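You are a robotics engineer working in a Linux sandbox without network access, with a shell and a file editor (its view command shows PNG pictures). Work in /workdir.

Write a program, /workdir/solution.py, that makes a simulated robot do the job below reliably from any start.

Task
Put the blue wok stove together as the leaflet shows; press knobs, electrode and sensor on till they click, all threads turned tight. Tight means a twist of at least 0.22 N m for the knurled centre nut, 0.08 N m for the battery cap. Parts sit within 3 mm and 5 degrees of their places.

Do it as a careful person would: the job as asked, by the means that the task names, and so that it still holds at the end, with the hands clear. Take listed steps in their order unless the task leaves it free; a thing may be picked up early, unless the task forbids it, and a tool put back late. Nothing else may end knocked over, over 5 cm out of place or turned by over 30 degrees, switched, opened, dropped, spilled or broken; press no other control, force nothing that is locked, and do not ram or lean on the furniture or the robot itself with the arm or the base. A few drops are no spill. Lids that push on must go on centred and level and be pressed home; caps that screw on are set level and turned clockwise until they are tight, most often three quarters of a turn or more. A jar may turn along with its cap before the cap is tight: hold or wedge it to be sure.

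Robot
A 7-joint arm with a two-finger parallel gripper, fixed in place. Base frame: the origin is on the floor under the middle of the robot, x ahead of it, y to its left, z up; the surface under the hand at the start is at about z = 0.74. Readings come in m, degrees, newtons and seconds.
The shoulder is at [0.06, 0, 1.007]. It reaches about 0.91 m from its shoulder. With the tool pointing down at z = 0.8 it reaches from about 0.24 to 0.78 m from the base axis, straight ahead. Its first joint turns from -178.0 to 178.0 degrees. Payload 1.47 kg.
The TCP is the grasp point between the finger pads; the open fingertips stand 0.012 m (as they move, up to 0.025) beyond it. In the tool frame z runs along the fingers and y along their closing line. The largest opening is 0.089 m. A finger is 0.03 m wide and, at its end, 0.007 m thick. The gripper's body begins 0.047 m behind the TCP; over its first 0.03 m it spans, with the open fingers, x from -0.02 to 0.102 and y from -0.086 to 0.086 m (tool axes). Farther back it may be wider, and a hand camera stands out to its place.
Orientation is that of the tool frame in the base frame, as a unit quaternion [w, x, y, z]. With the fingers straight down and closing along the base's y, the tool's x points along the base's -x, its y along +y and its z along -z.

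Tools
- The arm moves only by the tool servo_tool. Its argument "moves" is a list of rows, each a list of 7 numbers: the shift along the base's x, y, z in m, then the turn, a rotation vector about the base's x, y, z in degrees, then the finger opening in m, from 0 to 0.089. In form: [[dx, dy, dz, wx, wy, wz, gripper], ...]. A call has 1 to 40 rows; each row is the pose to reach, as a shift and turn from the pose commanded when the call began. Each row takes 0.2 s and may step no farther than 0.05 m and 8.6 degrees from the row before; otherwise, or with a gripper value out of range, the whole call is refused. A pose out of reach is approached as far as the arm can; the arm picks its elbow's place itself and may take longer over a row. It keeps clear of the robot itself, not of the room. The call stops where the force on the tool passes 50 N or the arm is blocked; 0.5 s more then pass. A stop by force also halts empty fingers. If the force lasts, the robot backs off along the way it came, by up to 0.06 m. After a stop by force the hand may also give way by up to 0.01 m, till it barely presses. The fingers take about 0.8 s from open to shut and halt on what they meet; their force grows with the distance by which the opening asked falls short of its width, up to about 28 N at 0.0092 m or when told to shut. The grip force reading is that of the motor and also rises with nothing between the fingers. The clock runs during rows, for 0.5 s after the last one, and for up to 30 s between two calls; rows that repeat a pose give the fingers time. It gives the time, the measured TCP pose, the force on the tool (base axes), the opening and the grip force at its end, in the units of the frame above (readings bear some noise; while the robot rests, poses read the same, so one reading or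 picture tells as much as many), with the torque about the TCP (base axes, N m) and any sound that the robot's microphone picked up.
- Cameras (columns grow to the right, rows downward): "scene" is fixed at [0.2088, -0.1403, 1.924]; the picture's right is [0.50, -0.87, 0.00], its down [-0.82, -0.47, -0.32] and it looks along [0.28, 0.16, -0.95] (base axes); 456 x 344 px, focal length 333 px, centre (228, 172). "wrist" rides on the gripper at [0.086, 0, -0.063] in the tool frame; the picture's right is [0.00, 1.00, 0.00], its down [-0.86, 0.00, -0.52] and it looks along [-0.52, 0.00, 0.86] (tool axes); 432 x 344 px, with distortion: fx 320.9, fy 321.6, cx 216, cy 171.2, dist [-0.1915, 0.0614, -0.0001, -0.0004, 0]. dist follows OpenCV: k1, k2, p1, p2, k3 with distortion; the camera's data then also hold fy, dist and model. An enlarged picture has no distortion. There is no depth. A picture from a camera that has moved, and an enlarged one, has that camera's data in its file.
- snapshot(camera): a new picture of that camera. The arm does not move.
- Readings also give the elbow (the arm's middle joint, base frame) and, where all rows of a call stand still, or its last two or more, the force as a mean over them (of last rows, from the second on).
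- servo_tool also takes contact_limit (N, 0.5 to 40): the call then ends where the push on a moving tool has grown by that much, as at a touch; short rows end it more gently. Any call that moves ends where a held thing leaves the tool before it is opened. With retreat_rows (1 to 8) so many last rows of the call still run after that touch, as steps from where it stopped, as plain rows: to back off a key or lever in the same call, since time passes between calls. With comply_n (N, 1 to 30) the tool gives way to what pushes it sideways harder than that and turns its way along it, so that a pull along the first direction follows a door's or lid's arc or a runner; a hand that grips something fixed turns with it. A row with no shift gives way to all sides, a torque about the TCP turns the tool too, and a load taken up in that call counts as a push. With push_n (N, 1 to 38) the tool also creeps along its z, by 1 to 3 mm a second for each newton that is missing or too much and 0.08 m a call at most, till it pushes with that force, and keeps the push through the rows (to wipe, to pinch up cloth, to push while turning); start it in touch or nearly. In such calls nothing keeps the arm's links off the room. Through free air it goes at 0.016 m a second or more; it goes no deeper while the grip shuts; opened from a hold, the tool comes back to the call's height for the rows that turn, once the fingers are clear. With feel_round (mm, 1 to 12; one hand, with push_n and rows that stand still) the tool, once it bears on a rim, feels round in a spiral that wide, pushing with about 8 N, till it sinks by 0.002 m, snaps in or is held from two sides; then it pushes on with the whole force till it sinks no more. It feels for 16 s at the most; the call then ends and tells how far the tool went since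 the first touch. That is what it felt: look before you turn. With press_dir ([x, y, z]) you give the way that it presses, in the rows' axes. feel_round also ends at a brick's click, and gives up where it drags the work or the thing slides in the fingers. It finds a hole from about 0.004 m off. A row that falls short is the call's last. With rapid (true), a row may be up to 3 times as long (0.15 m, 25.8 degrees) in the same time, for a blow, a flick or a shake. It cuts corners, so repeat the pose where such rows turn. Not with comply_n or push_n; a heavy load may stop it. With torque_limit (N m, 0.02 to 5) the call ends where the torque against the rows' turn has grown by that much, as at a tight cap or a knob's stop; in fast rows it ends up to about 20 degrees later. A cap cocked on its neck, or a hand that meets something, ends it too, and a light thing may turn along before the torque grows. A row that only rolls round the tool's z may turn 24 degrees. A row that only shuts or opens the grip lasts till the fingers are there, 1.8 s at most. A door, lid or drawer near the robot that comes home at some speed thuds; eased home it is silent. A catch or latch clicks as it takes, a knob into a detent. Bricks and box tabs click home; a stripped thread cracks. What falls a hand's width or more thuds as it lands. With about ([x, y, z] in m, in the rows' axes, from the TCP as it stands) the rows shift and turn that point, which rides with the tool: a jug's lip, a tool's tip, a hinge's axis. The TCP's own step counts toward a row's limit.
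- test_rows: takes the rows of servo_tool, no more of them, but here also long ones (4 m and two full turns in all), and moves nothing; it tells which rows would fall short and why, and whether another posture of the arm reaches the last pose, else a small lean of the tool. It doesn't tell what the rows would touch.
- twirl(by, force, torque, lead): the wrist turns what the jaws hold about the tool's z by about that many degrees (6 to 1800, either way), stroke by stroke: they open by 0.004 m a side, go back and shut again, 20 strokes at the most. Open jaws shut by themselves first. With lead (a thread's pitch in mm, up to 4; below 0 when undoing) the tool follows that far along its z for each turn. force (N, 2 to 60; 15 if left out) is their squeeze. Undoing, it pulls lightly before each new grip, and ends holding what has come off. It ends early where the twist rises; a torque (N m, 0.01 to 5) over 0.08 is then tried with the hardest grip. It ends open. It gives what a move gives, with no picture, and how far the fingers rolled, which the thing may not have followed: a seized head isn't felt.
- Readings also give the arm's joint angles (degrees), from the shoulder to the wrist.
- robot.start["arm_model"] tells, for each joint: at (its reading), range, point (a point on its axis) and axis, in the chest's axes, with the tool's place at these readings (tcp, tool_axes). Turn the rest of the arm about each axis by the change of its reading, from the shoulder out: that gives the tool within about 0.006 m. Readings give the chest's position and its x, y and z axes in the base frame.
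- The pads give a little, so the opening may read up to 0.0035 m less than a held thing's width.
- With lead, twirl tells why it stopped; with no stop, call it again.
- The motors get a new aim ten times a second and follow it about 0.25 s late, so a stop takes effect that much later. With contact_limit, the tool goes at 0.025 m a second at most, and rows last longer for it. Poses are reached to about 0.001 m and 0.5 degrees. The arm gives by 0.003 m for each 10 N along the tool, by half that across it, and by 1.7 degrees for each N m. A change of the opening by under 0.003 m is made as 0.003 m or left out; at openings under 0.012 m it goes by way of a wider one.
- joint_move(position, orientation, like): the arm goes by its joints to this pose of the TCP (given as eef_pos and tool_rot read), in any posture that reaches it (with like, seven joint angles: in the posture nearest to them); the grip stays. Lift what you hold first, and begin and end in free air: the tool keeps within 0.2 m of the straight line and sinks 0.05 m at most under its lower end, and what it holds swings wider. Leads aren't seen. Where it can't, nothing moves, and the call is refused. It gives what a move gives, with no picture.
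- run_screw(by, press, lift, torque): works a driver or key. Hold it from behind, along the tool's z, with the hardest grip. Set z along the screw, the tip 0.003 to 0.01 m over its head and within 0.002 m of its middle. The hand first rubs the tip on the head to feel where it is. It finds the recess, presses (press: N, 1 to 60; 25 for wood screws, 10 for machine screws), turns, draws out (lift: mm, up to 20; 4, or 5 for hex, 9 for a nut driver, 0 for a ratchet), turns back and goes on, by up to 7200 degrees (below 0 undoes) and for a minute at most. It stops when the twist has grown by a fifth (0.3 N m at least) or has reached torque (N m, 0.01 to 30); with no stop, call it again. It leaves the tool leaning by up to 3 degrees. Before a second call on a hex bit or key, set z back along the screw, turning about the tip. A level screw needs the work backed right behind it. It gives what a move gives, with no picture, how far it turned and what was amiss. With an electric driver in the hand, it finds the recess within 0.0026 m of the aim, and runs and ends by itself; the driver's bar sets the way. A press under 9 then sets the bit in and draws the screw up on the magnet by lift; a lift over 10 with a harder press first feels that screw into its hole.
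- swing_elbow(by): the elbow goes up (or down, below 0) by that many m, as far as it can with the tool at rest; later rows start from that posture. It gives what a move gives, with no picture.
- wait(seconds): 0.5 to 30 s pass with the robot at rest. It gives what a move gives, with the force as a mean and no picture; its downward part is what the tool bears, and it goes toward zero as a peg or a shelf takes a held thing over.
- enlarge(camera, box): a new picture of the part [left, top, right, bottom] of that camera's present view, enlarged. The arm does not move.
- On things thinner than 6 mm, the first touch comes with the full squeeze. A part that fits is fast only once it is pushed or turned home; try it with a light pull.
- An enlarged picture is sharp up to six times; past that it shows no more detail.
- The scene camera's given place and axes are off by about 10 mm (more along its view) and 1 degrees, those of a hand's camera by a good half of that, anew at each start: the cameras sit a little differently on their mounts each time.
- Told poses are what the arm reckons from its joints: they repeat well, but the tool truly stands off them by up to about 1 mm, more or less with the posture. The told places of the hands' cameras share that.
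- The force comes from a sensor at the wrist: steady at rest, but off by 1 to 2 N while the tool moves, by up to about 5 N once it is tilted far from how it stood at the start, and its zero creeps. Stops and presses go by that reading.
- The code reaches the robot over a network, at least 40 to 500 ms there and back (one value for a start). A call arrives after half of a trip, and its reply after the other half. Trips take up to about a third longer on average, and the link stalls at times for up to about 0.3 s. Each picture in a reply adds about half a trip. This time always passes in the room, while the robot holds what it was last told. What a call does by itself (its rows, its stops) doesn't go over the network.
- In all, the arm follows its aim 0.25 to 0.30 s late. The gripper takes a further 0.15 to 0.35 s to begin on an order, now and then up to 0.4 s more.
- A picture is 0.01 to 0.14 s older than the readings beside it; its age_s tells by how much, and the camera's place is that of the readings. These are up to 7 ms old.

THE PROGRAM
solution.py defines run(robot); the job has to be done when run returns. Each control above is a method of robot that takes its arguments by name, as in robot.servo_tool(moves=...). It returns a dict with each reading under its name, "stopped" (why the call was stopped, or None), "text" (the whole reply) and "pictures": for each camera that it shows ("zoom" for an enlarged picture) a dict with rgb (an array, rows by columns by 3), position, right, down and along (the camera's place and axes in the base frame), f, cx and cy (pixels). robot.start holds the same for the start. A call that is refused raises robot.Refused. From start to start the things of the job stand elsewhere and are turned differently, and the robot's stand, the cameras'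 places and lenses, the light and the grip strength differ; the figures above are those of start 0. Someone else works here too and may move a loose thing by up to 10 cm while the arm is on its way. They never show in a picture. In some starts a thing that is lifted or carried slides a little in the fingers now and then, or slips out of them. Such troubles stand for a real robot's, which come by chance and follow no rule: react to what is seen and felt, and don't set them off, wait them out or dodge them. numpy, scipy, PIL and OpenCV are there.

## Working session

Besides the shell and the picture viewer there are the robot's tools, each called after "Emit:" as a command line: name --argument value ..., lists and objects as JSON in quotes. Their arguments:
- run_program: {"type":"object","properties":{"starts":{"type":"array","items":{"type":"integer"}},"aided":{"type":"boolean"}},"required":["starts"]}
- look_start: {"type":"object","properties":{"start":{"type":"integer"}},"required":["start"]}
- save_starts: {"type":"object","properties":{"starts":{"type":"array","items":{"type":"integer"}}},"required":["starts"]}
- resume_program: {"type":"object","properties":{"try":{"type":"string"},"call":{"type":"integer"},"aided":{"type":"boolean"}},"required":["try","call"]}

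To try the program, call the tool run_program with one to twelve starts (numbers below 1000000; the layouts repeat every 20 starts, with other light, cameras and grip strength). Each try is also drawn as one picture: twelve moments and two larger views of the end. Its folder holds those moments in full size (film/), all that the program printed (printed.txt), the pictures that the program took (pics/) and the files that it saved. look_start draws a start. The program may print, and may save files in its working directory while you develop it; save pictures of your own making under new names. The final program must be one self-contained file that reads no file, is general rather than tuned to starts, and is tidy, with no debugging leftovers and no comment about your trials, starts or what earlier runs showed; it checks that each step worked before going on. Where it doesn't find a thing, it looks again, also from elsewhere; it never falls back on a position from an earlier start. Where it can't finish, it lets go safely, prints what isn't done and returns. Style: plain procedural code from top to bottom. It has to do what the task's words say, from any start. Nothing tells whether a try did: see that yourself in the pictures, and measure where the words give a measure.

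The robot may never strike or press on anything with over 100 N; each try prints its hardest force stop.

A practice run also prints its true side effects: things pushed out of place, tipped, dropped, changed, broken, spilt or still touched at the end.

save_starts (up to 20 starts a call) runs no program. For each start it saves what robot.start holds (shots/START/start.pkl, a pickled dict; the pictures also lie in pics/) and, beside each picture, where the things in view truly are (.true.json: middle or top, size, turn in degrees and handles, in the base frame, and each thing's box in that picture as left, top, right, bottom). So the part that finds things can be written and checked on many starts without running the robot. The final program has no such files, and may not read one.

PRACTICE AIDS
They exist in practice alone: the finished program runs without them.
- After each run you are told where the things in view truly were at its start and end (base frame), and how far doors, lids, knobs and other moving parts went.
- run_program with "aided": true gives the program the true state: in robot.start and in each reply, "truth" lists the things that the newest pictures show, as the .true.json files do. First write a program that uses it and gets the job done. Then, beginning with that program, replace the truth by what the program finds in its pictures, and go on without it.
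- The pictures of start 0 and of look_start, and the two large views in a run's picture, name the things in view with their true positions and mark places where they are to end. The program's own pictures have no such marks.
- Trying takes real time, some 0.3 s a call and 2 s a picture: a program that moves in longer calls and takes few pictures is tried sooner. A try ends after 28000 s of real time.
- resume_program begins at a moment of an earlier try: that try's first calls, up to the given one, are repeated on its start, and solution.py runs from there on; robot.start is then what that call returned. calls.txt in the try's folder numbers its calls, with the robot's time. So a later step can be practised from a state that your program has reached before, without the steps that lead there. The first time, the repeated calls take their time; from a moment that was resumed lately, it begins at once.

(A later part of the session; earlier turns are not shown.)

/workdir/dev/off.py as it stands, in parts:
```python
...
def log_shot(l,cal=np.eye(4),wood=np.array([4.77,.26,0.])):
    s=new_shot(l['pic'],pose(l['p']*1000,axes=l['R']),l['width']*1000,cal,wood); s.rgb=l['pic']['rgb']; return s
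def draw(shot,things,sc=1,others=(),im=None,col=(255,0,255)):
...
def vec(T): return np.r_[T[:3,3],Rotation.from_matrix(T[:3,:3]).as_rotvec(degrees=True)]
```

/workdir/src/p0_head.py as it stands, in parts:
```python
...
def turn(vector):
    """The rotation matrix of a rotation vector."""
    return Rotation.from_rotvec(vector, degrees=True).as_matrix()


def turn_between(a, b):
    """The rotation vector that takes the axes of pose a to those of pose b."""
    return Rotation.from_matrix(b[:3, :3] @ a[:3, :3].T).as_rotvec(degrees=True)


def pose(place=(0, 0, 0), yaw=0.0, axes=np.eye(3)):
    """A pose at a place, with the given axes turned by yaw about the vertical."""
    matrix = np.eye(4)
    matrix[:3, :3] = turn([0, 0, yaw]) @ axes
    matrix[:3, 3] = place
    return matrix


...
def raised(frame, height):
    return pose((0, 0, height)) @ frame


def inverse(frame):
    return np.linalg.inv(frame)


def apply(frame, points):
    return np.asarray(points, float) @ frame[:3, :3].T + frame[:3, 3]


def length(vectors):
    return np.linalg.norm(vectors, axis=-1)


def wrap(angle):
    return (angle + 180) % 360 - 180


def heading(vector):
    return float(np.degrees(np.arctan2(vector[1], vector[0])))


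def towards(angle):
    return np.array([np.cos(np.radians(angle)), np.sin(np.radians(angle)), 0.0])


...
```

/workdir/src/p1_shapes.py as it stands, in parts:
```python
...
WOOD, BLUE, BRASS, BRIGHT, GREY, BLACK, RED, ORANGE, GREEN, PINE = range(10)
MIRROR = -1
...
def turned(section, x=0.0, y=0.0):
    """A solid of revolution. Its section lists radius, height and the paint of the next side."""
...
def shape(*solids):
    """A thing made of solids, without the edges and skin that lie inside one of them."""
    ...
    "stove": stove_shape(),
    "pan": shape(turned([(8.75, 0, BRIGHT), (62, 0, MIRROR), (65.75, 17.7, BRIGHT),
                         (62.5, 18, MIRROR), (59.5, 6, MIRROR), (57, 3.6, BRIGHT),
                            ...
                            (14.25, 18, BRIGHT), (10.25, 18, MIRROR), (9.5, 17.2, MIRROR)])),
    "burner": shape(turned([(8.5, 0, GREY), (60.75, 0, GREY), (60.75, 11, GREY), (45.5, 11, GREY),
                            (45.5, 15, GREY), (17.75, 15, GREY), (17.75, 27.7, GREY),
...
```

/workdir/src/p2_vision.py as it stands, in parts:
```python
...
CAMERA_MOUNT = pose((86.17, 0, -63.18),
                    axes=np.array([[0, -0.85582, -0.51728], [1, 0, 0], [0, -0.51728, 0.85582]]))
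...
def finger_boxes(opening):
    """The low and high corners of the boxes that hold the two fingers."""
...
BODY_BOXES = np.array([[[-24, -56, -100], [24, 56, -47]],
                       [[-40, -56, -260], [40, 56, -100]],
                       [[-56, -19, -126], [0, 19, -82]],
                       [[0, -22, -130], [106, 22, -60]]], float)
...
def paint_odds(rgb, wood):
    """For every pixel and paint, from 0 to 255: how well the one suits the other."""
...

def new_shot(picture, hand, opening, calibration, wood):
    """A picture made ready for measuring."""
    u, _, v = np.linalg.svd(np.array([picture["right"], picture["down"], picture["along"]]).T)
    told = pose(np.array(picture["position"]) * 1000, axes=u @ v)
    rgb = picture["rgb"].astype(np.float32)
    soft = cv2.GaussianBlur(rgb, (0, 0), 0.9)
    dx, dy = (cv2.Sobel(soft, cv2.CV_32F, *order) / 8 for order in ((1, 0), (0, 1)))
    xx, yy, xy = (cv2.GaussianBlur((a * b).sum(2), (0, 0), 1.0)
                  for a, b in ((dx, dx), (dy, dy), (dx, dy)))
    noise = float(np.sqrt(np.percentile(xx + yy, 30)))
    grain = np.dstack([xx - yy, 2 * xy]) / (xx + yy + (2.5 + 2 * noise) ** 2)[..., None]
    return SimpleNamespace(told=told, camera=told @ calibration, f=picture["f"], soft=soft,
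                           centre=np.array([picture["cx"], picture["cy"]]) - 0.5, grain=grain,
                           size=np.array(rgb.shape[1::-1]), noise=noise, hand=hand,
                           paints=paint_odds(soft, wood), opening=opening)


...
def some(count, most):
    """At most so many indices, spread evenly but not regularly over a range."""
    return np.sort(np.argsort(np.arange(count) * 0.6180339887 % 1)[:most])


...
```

View /workdir/tmp/a.png

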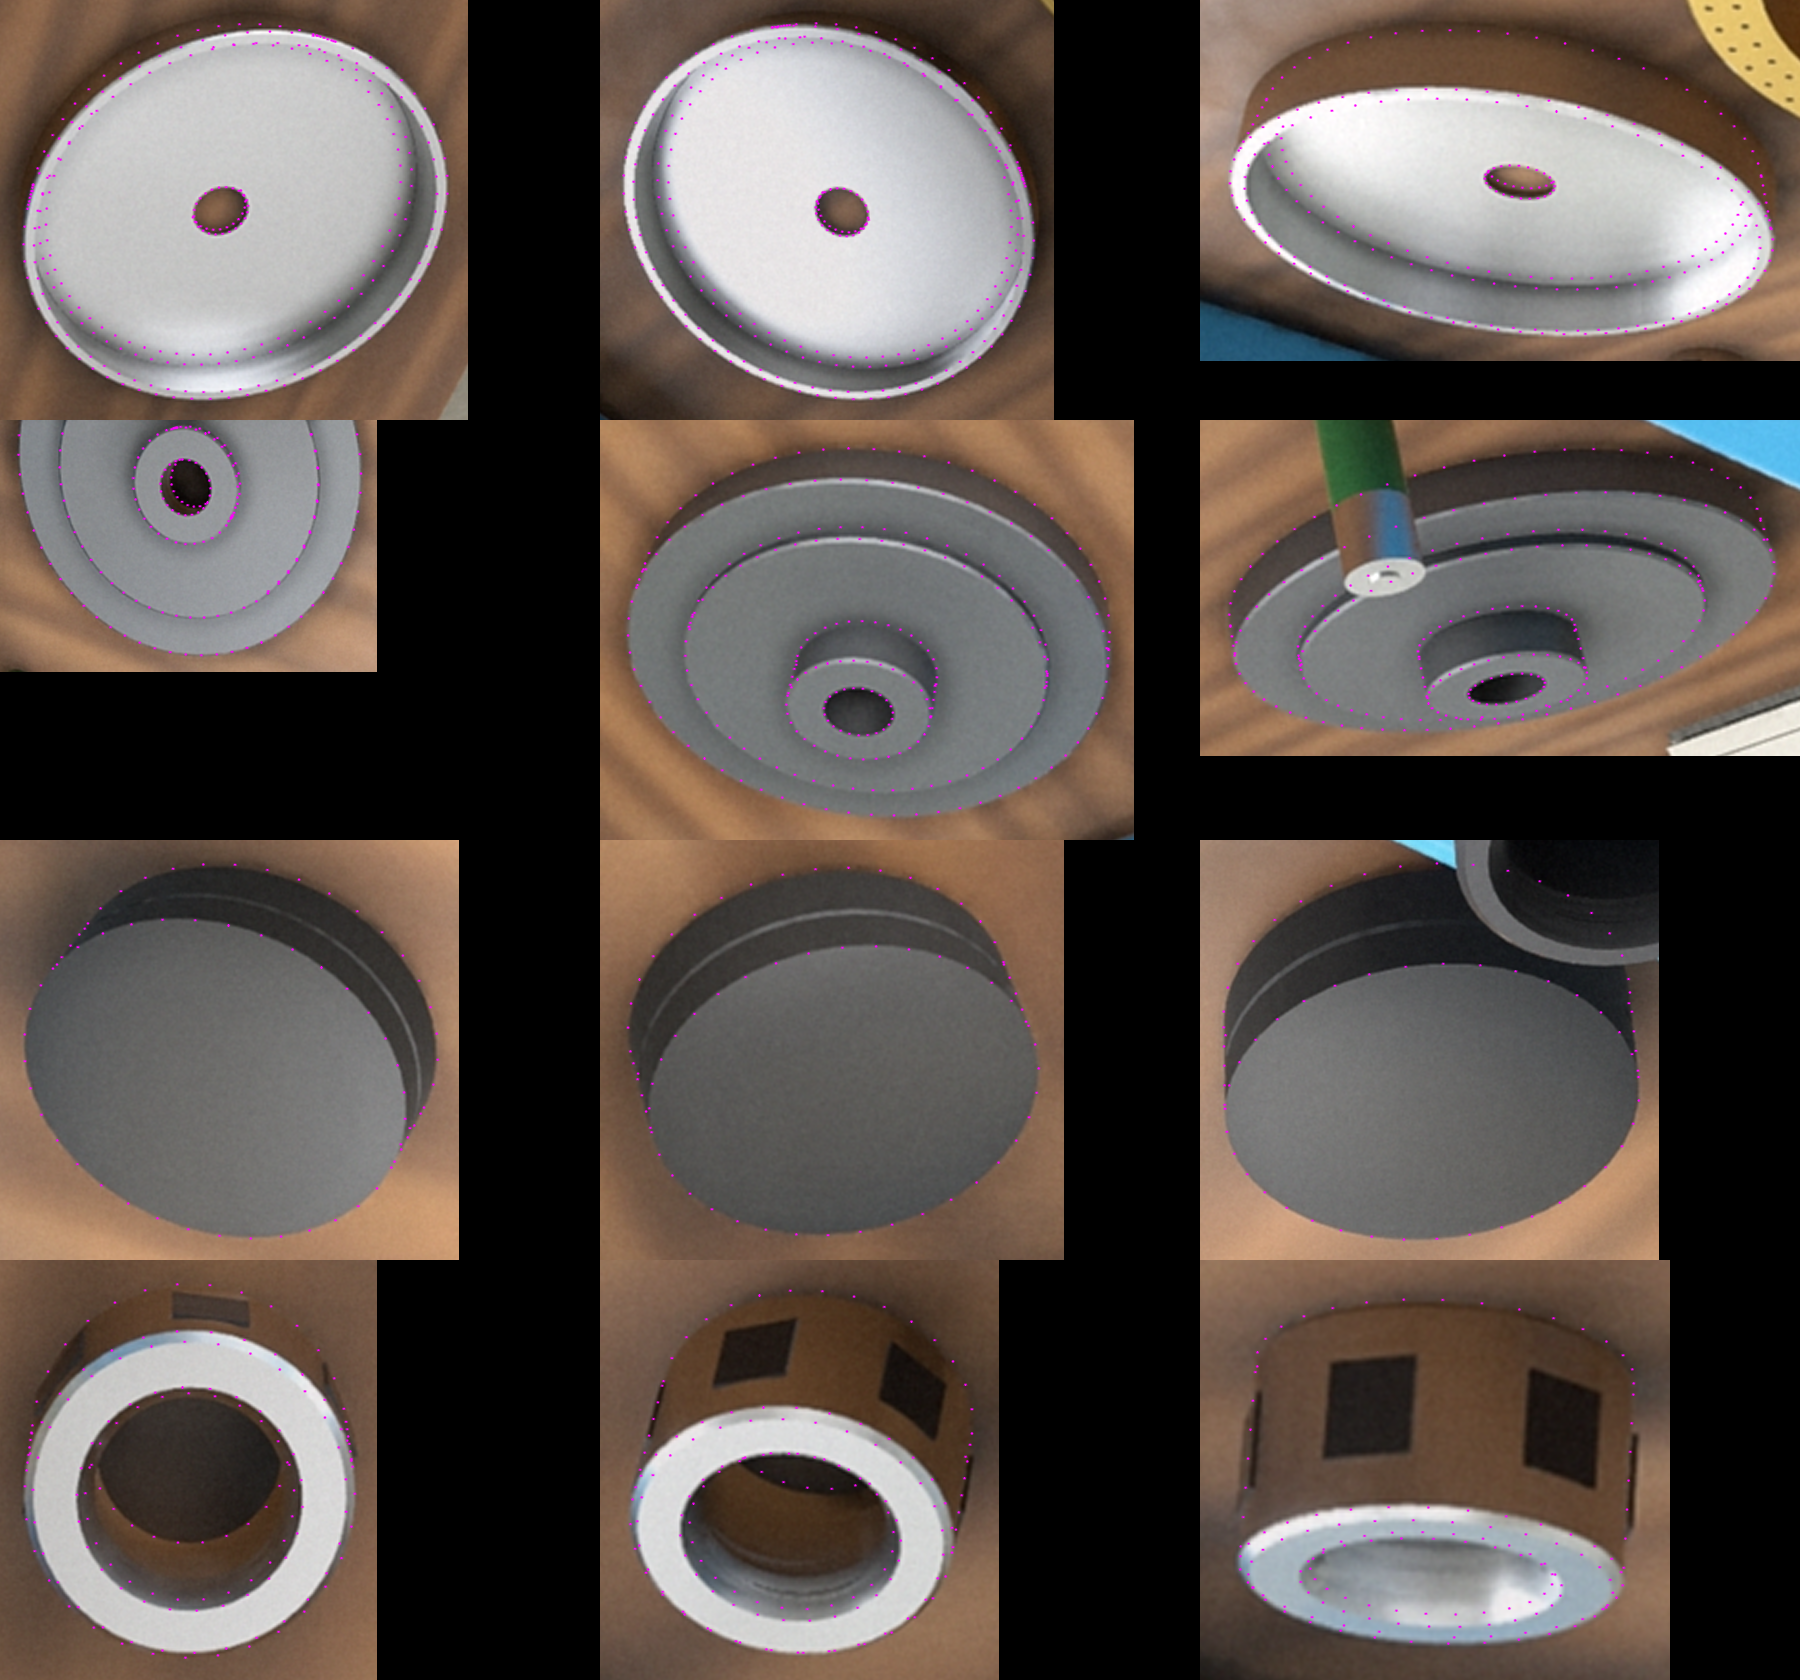

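```bash
cd /workdir && python3 - <<'EOF'
s=open('src/p1_shapes.py').read()
i=s.index('    "pan": shape'); j=s.index('    "burner": shape')
s=s[:i]+'''    "pan": shape(turned([(8.75, 0, BRIGHT), (65.8, 0, MIRROR), (65.8, 17.6, BRIGHT),
                         (62.3, 18, MIRROR), (62.3, 3.2, BRIGHT), (8.75, 3.2, MIRROR)])),
    "collar": shape(turned([(10.25, 0, BRIGHT), (15, 0, MIRROR), (15, 17.1, BRIGHT),
                            (14.2, 18, BRIGHT), (10.25, 18, MIRROR)])),
'''+s[j:]
open('src/p1_shapes.py','w').write(s)
EOF
cat > src/p3_motion.py <<'EOF'

# ---------------------------------------------------------------------------------------------
# Moving the arm and taking pictures
# ---------------------------------------------------------------------------------------------

SHOULDER = np.array([60.0, 0.0, 1007.0])
DOWN = np.diag([-1.0, 1.0, -1.0])
WIDE_OPEN = 88.0

# What the program knows: the robot's last readings, its camera, and where the things are.
state = SimpleNamespace()


def note(reply):
    """Keep the readings of a reply."""
    w, x, y, z = reply["tool_rot"]
    state.told_place = np.array(reply["eef_pos"]) * 1000
    state.hand = pose(state.told_place - state.offset,
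                      axes=Rotation.from_quat([x, y, z, w]).as_matrix())
    state.opening = reply["width"] * 1000
    state.force = np.array(reply["ft_force"])
    state.reply = reply  #DBG
    if len(reply['text'].split('\n')) and any(k in reply['text'] for k in ('sound', 'heard', 'click', 'thud', 'crack')): trace('   HEARD', [l for l in reply['text'].split('\n') if any(k in l for k in ('sound', 'heard', 'click', 'thud', 'crack'))])  #DBG
    if reply.get('stopped'): trace('   stopped:', reply['stopped'], state.force)  #DBG
    return reply


def bearing(place):
    """The direction in which the shoulder sees a place."""
    return heading(place[:2] - SHOULDER[:2])


def hand_yaw(hand):
    return heading(hand[:3, 1]) - 90


def hand_axes(yaw, lean):
    """The fingers point down, then lean backwards about their closing line, and turn by yaw."""
    return turn([0, 0, yaw]) @ turn([0, lean, 0]) @ DOWN


def wrist_roll(hand):
    """The hand's yaw from the arm's plane; the last joint cannot take it through zero."""
    return (hand_yaw(hand) - bearing(apply(hand, [0, 0, -247]))) % 360


def spare_reach(hand):
    """How much farther the arm could stretch with the hand held like this."""
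    along = hand[:3, 2]
    flange = apply(hand, [0, 0, -247]) - SHOULDER
    out = towards(heading(flange))
    out = out - along * (out @ along)
    return 648.8 - float(length(flange - 76 * out / length(out)))


def reachable(hand):
    nearest = length(apply(hand, [[0, 0, 0], [0, 0, -247], [100, 0, -90]])[:, :2]).min()
    return spare_reach(hand) > 10 and 32 < wrist_roll(hand) < 328 and nearest > 215


def follow(path, **options):
    """Lead the tool through poses that lie one row apart, until something stops it."""
    while True:
        rows = []
        while len(rows) < min(len(path), 40):
            change = turn_between(state.hand, path[len(rows)])
            if length(change) > 165:
                break
            rows.append([*((path[len(rows)] - state.hand)[:3, 3] / 1000), *change, state.asked / 1000])
        reply = note(state.robot.servo_tool(moves=np.array(rows).tolist(), **options))
        reached, path = path[len(rows) - 1], path[len(rows):]
        if reply["stopped"] or not path or not arrived(reached, 4):
            return reply


def arrived(target, within):
    return (length((state.hand - target)[:3, 3]) < within
            and length(turn_between(state.hand, target)) < within / 3)


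def line(start, end, stride):
    """Poses at most a stride apart on the straight way from one pose to another."""
    shift, change = (end - start)[:3, 3], turn_between(start, end)
    count = int(max(1, np.ceil(length(shift) / stride), np.ceil(length(change) / 7)))
    return [pose(start[:3, 3] + shift * t, axes=turn(change * t) @ start[:3, :3])
            for t in np.arange(1, count + 1) / count]


def move(target, stride=30.0, **options):
    return follow(line(state.hand, target, stride), **options)


def move_exactly(target):
    """Go straight to a pose, and make up for what the arm then still lacks."""
    for _ in range(3):
        reply = follow(line(state.hand, target, 20) + [target])
        if reply["stopped"] or arrived(target, 0.45):
            break
    return arrived(target, 2)


def set_opening(opening):
    state.asked = float(np.clip(opening, 0, WIDE_OPEN))
    return follow([state.hand])


def swing(target):
    """Go by the joints to a pose high in the air, with the elbow over the arm's plane."""
    x, y, z, w = Rotation.from_matrix(target[:3, :3]).as_quat()
    like = [bearing(apply(target, [0, 0, -247])), 10, 0, 90, 0, 70, 180 - wrist_roll(target)]
    try:
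        note(state.robot.joint_move(position=((target[:3, 3] + state.offset) / 1000).tolist(),
                                    orientation=[float(w), float(x), float(y), float(z)],
                                    like=[float(angle) for angle in like]))
    except state.robot.Refused:
        return False
    return arrived(target, 6)


def arc(start, end):
    """Poses on a way round the robot that keeps within reach and within the wrist's range."""
    polar = []
    for hand in (start, end):
        place, yaw = hand[:3, 3], hand_yaw(hand)
        roll = wrist_roll(hand) + wrap(yaw - bearing(place) - wrist_roll(hand))
        lean = turn_between(pose(axes=DOWN), pose(yaw=-yaw) @ hand)
        polar.append(np.array([bearing(place), length(place[:2] - SHOULDER[:2]), place[2], roll, *lean]))
    fine = []
    for t in np.linspace(0, 1, 240):
        angle, radius, height, roll, *lean = polar[0] + (polar[1] - polar[0]) * t
        hand = pose(SHOULDER * [1, 1, 0] + radius * towards(angle) + [0, 0, height], angle + roll,
                    turn(lean) @ DOWN)
        fine.append(pose(-towards(angle) * 1.2 * max(0, 4 - spare_reach(hand))) @ hand)
    effort = np.cumsum([0] + [max(length((b - a)[:3, 3]) / 42, length(turn_between(a, b)) / 7.2)
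                              for a, b in zip(fine, fine[1:])])
    marks = np.r_[0.4, np.arange(1.1, effort[-1] - 1, 0.95), effort[-1] - 0.9, effort[-1] - 0.3]
    return [fine[np.searchsorted(effort, mark)] for mark in marks if effort[-1] > 2] + line(
        fine[-2] if effort[-1] > 2 else start, end, 40)


def clearance(hand, opening, cloud):
    """The least distance between the hand and the table or a cloud of points."""
    boxes = np.vstack([finger_boxes(opening), BODY_BOXES])
    local = apply(inverse(hand), cloud)
    local = local[(np.abs(local[:, :2]) < 135).all(1) & (local[:, 2] < 55)]
    outside = np.maximum(boxes[:, 0] - local[:, None], local[:, None] - boxes[:, 1])
    gaps = length(np.maximum(outside, 0)) + np.minimum(outside.max(-1), 0)
    lowest = (boxes[1:4, :, None] * 0).sum() + (np.minimum(*np.moveaxis(boxes * hand[2, :3], 1, 0)).sum(1)
                                                + hand[2, 3])[[1, 2, 3, 5, 6, 7, 8, 9, 10, 11]].min()
    return float(min(gaps.min(initial=25), lowest - TABLE + 6))


def cloud_without(name=None):
    """Points on all the known things but one."""
    return np.vstack([np.zeros((0, 3))] + [apply(thing.frame, thing.form.hull)
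                                           for key, thing in state.things.items() if key != name])


def travel(target, carried=None):
    """Go up, across and down to a pose, high enough for the hand and what it carries."""
    cloud = cloud_without(carried)
    load = np.zeros((1, 3))
    if carried:
        load = apply(state.in_hand, state.things[carried].form.hull)
        load = load[some(len(load), 150)]
    for height in max(state.hand[2, 3], target[2, 3]) + np.arange(0, 300, 15):
        start, end = (raised(hand, height - hand[2, 3]) for hand in (state.hand, target))
        way = arc(start, end)
        if all(passes(hand, load, cloud) for hand in way[1:-1]):
            break
    trace('   travel at', round(height - TABLE), len(way))  #DBG
    up = line(state.hand, start, 35) if height > state.hand[2, 3] + 1 else []
    down = line(end, target, 30) if height > target[2, 3] + 1 else []
    reply = follow(up + way + down + [target])
    if not arrived(target, 2): trace('   NOT ARRIVED', vec(inverse(target) @ state.hand), reply['joint angles'], reply['text'])  #DBG
    return not reply["stopped"] and arrived(target, 4)


def passes(hand, load, cloud):
    """Whether the hand and its load keep well over everything near them."""
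    points = apply(hand, load)
    low, high = points.min(0) - 30, points.max(0) + 30
    under = ((cloud[:, :2] > low[:2]) & (cloud[:, :2] < high[:2])).all(1)
    return (cloud[under, 2].max(initial=TABLE) < points[:, 2].min() - 15
            and clearance(hand, max(state.opening, state.asked), cloud) > 20)


def take_picture(box):
    """An enlarged picture from the wrist; its camera's place also tells the hand's pose finely."""
    picture = state.robot.enlarge(camera="wrist", box=[float(edge) for edge in box])
    state.truth = picture.get('truth')  #DBG
    picture = picture["pictures"]["zoom"]
    u, _, v = np.linalg.svd(np.array([picture["right"], picture["down"], picture["along"]]).T)
    picture["told"] = pose(np.array(picture["position"]) * 1000, axes=u @ v)
    state.hand = picture["told"] @ inverse(CAMERA_MOUNT)
    state.offset = state.told_place - state.hand[:3, 3]
    picture.update(hand=state.hand, opening=state.opening)
    record(picture)  #DBG
    return picture


def ready(picture):
    return new_shot(picture, state.calibration, state.wood)


def quarter_pictures():
    width, height = state.picture_size
    return [take_picture([x * width, y * height, (x + 0.53) * width, (y + 0.53) * height])
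            for x in (0.001, 0.469) for y in (0.001, 0.469)]


def look(points=None, margin=0.0):
    """A picture of the whole view, or enlarged to hold some points with a margin round them."""
    half = state.picture_size / 2 - 1
    centre = state.picture_size / 2
    if points is not None:
        seen = apply(inverse(state.hand @ CAMERA_MOUNT @ state.calibration), points)
        depth = np.maximum(seen[:, 2:], 30)
        rays = seen[:, :2] / depth
        pixels = centre + state.focal * rays / (1 + 0.17 * (rays ** 2).sum(1, keepdims=True))
        pad = margin * state.focal / depth.min() + 4
        low, high = np.maximum(pixels.min(0) - pad, 0), np.minimum(pixels.max(0) + pad, 2 * centre)
        half = half * np.clip(((high - low) / 2 / half).max(), 0.25, 1)
        centre = np.clip((low + high) / 2, half + 0.5, 2 * centre - half - 0.5)
    return ready(take_picture([*(centre - half), *(centre + half)]))


def viewpoint(place, distance, yaw, lean):
    """The hand's pose from which its camera looks at a place from a distance."""
    camera = pose(axes=hand_axes(yaw, lean)) @ CAMERA_MOUNT
    return pose(place - camera[:3, 2] * distance - camera[:3, 3], axes=hand_axes(yaw, lean))

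EOF
python3 - <<'EOF'
s=open('/workdir/src/p3_motion.py').read()
i=s.index("    lowest = (boxes[1:4"); j=s.index("def cloud_without")
s=s[:i]+'''    lowest = (boxes * hand[2, :3]).min(1).sum(1).min() + hand[2, 3]
    return float(min(gaps.min(initial=25), 8 * (lowest - TABLE)))


'''+s[j:]
open('/workdir/src/p3_motion.py','w').write(s)
s=open('/workdir/src/p2_vision.py').read()
s=s.replace('''def new_shot(picture, hand, opening, calibration, wood):
    """A picture made ready for measuring."""
    u, _, v = np.linalg.svd(np.array([picture["right"], picture["down"], picture["along"]]).T)
    told = pose(np.array(picture["position"]) * 1000, axes=u @ v)
''','''def told_camera(picture):
    u, _, v = np.linalg.svd(np.array([picture["right"], picture["down"], picture["along"]]).T)
    return pose(np.array(picture["position"]) * 1000, axes=u @ v)


def new_shot(picture, calibration, wood):
    """A picture made ready for measuring."""
    told = told_camera(picture)
''')
s=s.replace('''noise=noise, hand=hand,
                           paints=paint_odds(soft, wood), opening=opening)''','''noise=noise,
                           paints=paint_odds(soft, wood), hand=told @ inverse(CAMERA_MOUNT),
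                           opening=picture.get("opening"))''')
open('/workdir/src/p2_vision.py','w').write(s)
s=open('/workdir/src/p3_motion.py').read()
s=s.replace('''    u, _, v = np.linalg.svd(np.array([picture["right"], picture["down"], picture["along"]]).T)
    picture["told"] = pose(np.array(picture["position"]) * 1000, axes=u @ v)
    state.hand = picture["told"] @ inverse(CAMERA_MOUNT)
''','''    state.hand = told_camera(picture) @ inverse(CAMERA_MOUNT)
''').replace("picture.update(hand=state.hand, opening=state.opening)",'picture["opening"] = state.opening')
open('/workdir/src/p3_motion.py','w').write(s)
s=open('/workdir/dev/off.py').read()
s=s.replace("s=new_shot(l['pic'],pose(l['p']*1000,axes=l['R']),l['width']*1000,cal,wood)","l['pic']['opening']=l['width']*1000; s=new_shot(l['pic'],cal,wood)")
open('/workdir/dev/off.py','w').write(s)
EOF
python3 - <<'EOF'
import pickle
st=pickle.load(open('/workdir/shots/0/start.pkl','rb'))
print(list(st)); print({k:v for k,v in st['pictures']['wrist'].items() if k!='rgb'}); print(st['text'][:1500])
EOF
```

```text
['stopped', 'text', 'clock', 'eef_pos', 'tool_rot', 'ft_force', 'wrist_torque', 'width', 'grasp_force', 'joint angles', 'elbow', 'chest position', 'chest axes', 'pictures', 'arm_model']
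{'position': array([0.3614, 0.1138, 1.0625]), 'right': array([6.e-04, 1.e+00, 4.e-04]), 'down': array([ 8.557e-01, -7.000e-04,  5.174e-01]), 'along': array([ 0.5174, -0.    , -0.8557]), 'f': 320.9, 'cx': 216.0, 'cy': 171.2, 'fy': 321.6, 'dist': array([-1.915e-01,  6.140e-02, -1.000e-04, -4.000e-04,  0.000e+00]), 'model': 'radial', 'age_s': 0.103}
clock: 0.0
eef_pos: [0.4485, 0.1149, 0.9985]
tool_rot: [0.0, 0.0, 1.0, 0.0]
ft_force: [0.0, 0.0, 0.0]
wrist_torque: [0.0, 0.0, 0.0]
width: 0.0888
grasp_force: 0.1
joint angles: [84.0, -28.3, -57.6, 124.8, -24.7, 72.9, -142.5]
elbow: [0.0919, -0.1181, 1.278]
chest position: [-0.0001, 0.0002, 1.0071]
chest axes: [[1.0, 0.0, 0.0], [0.0, 1.0, 0.0], [0.0, 0.0, 1.0]]
```

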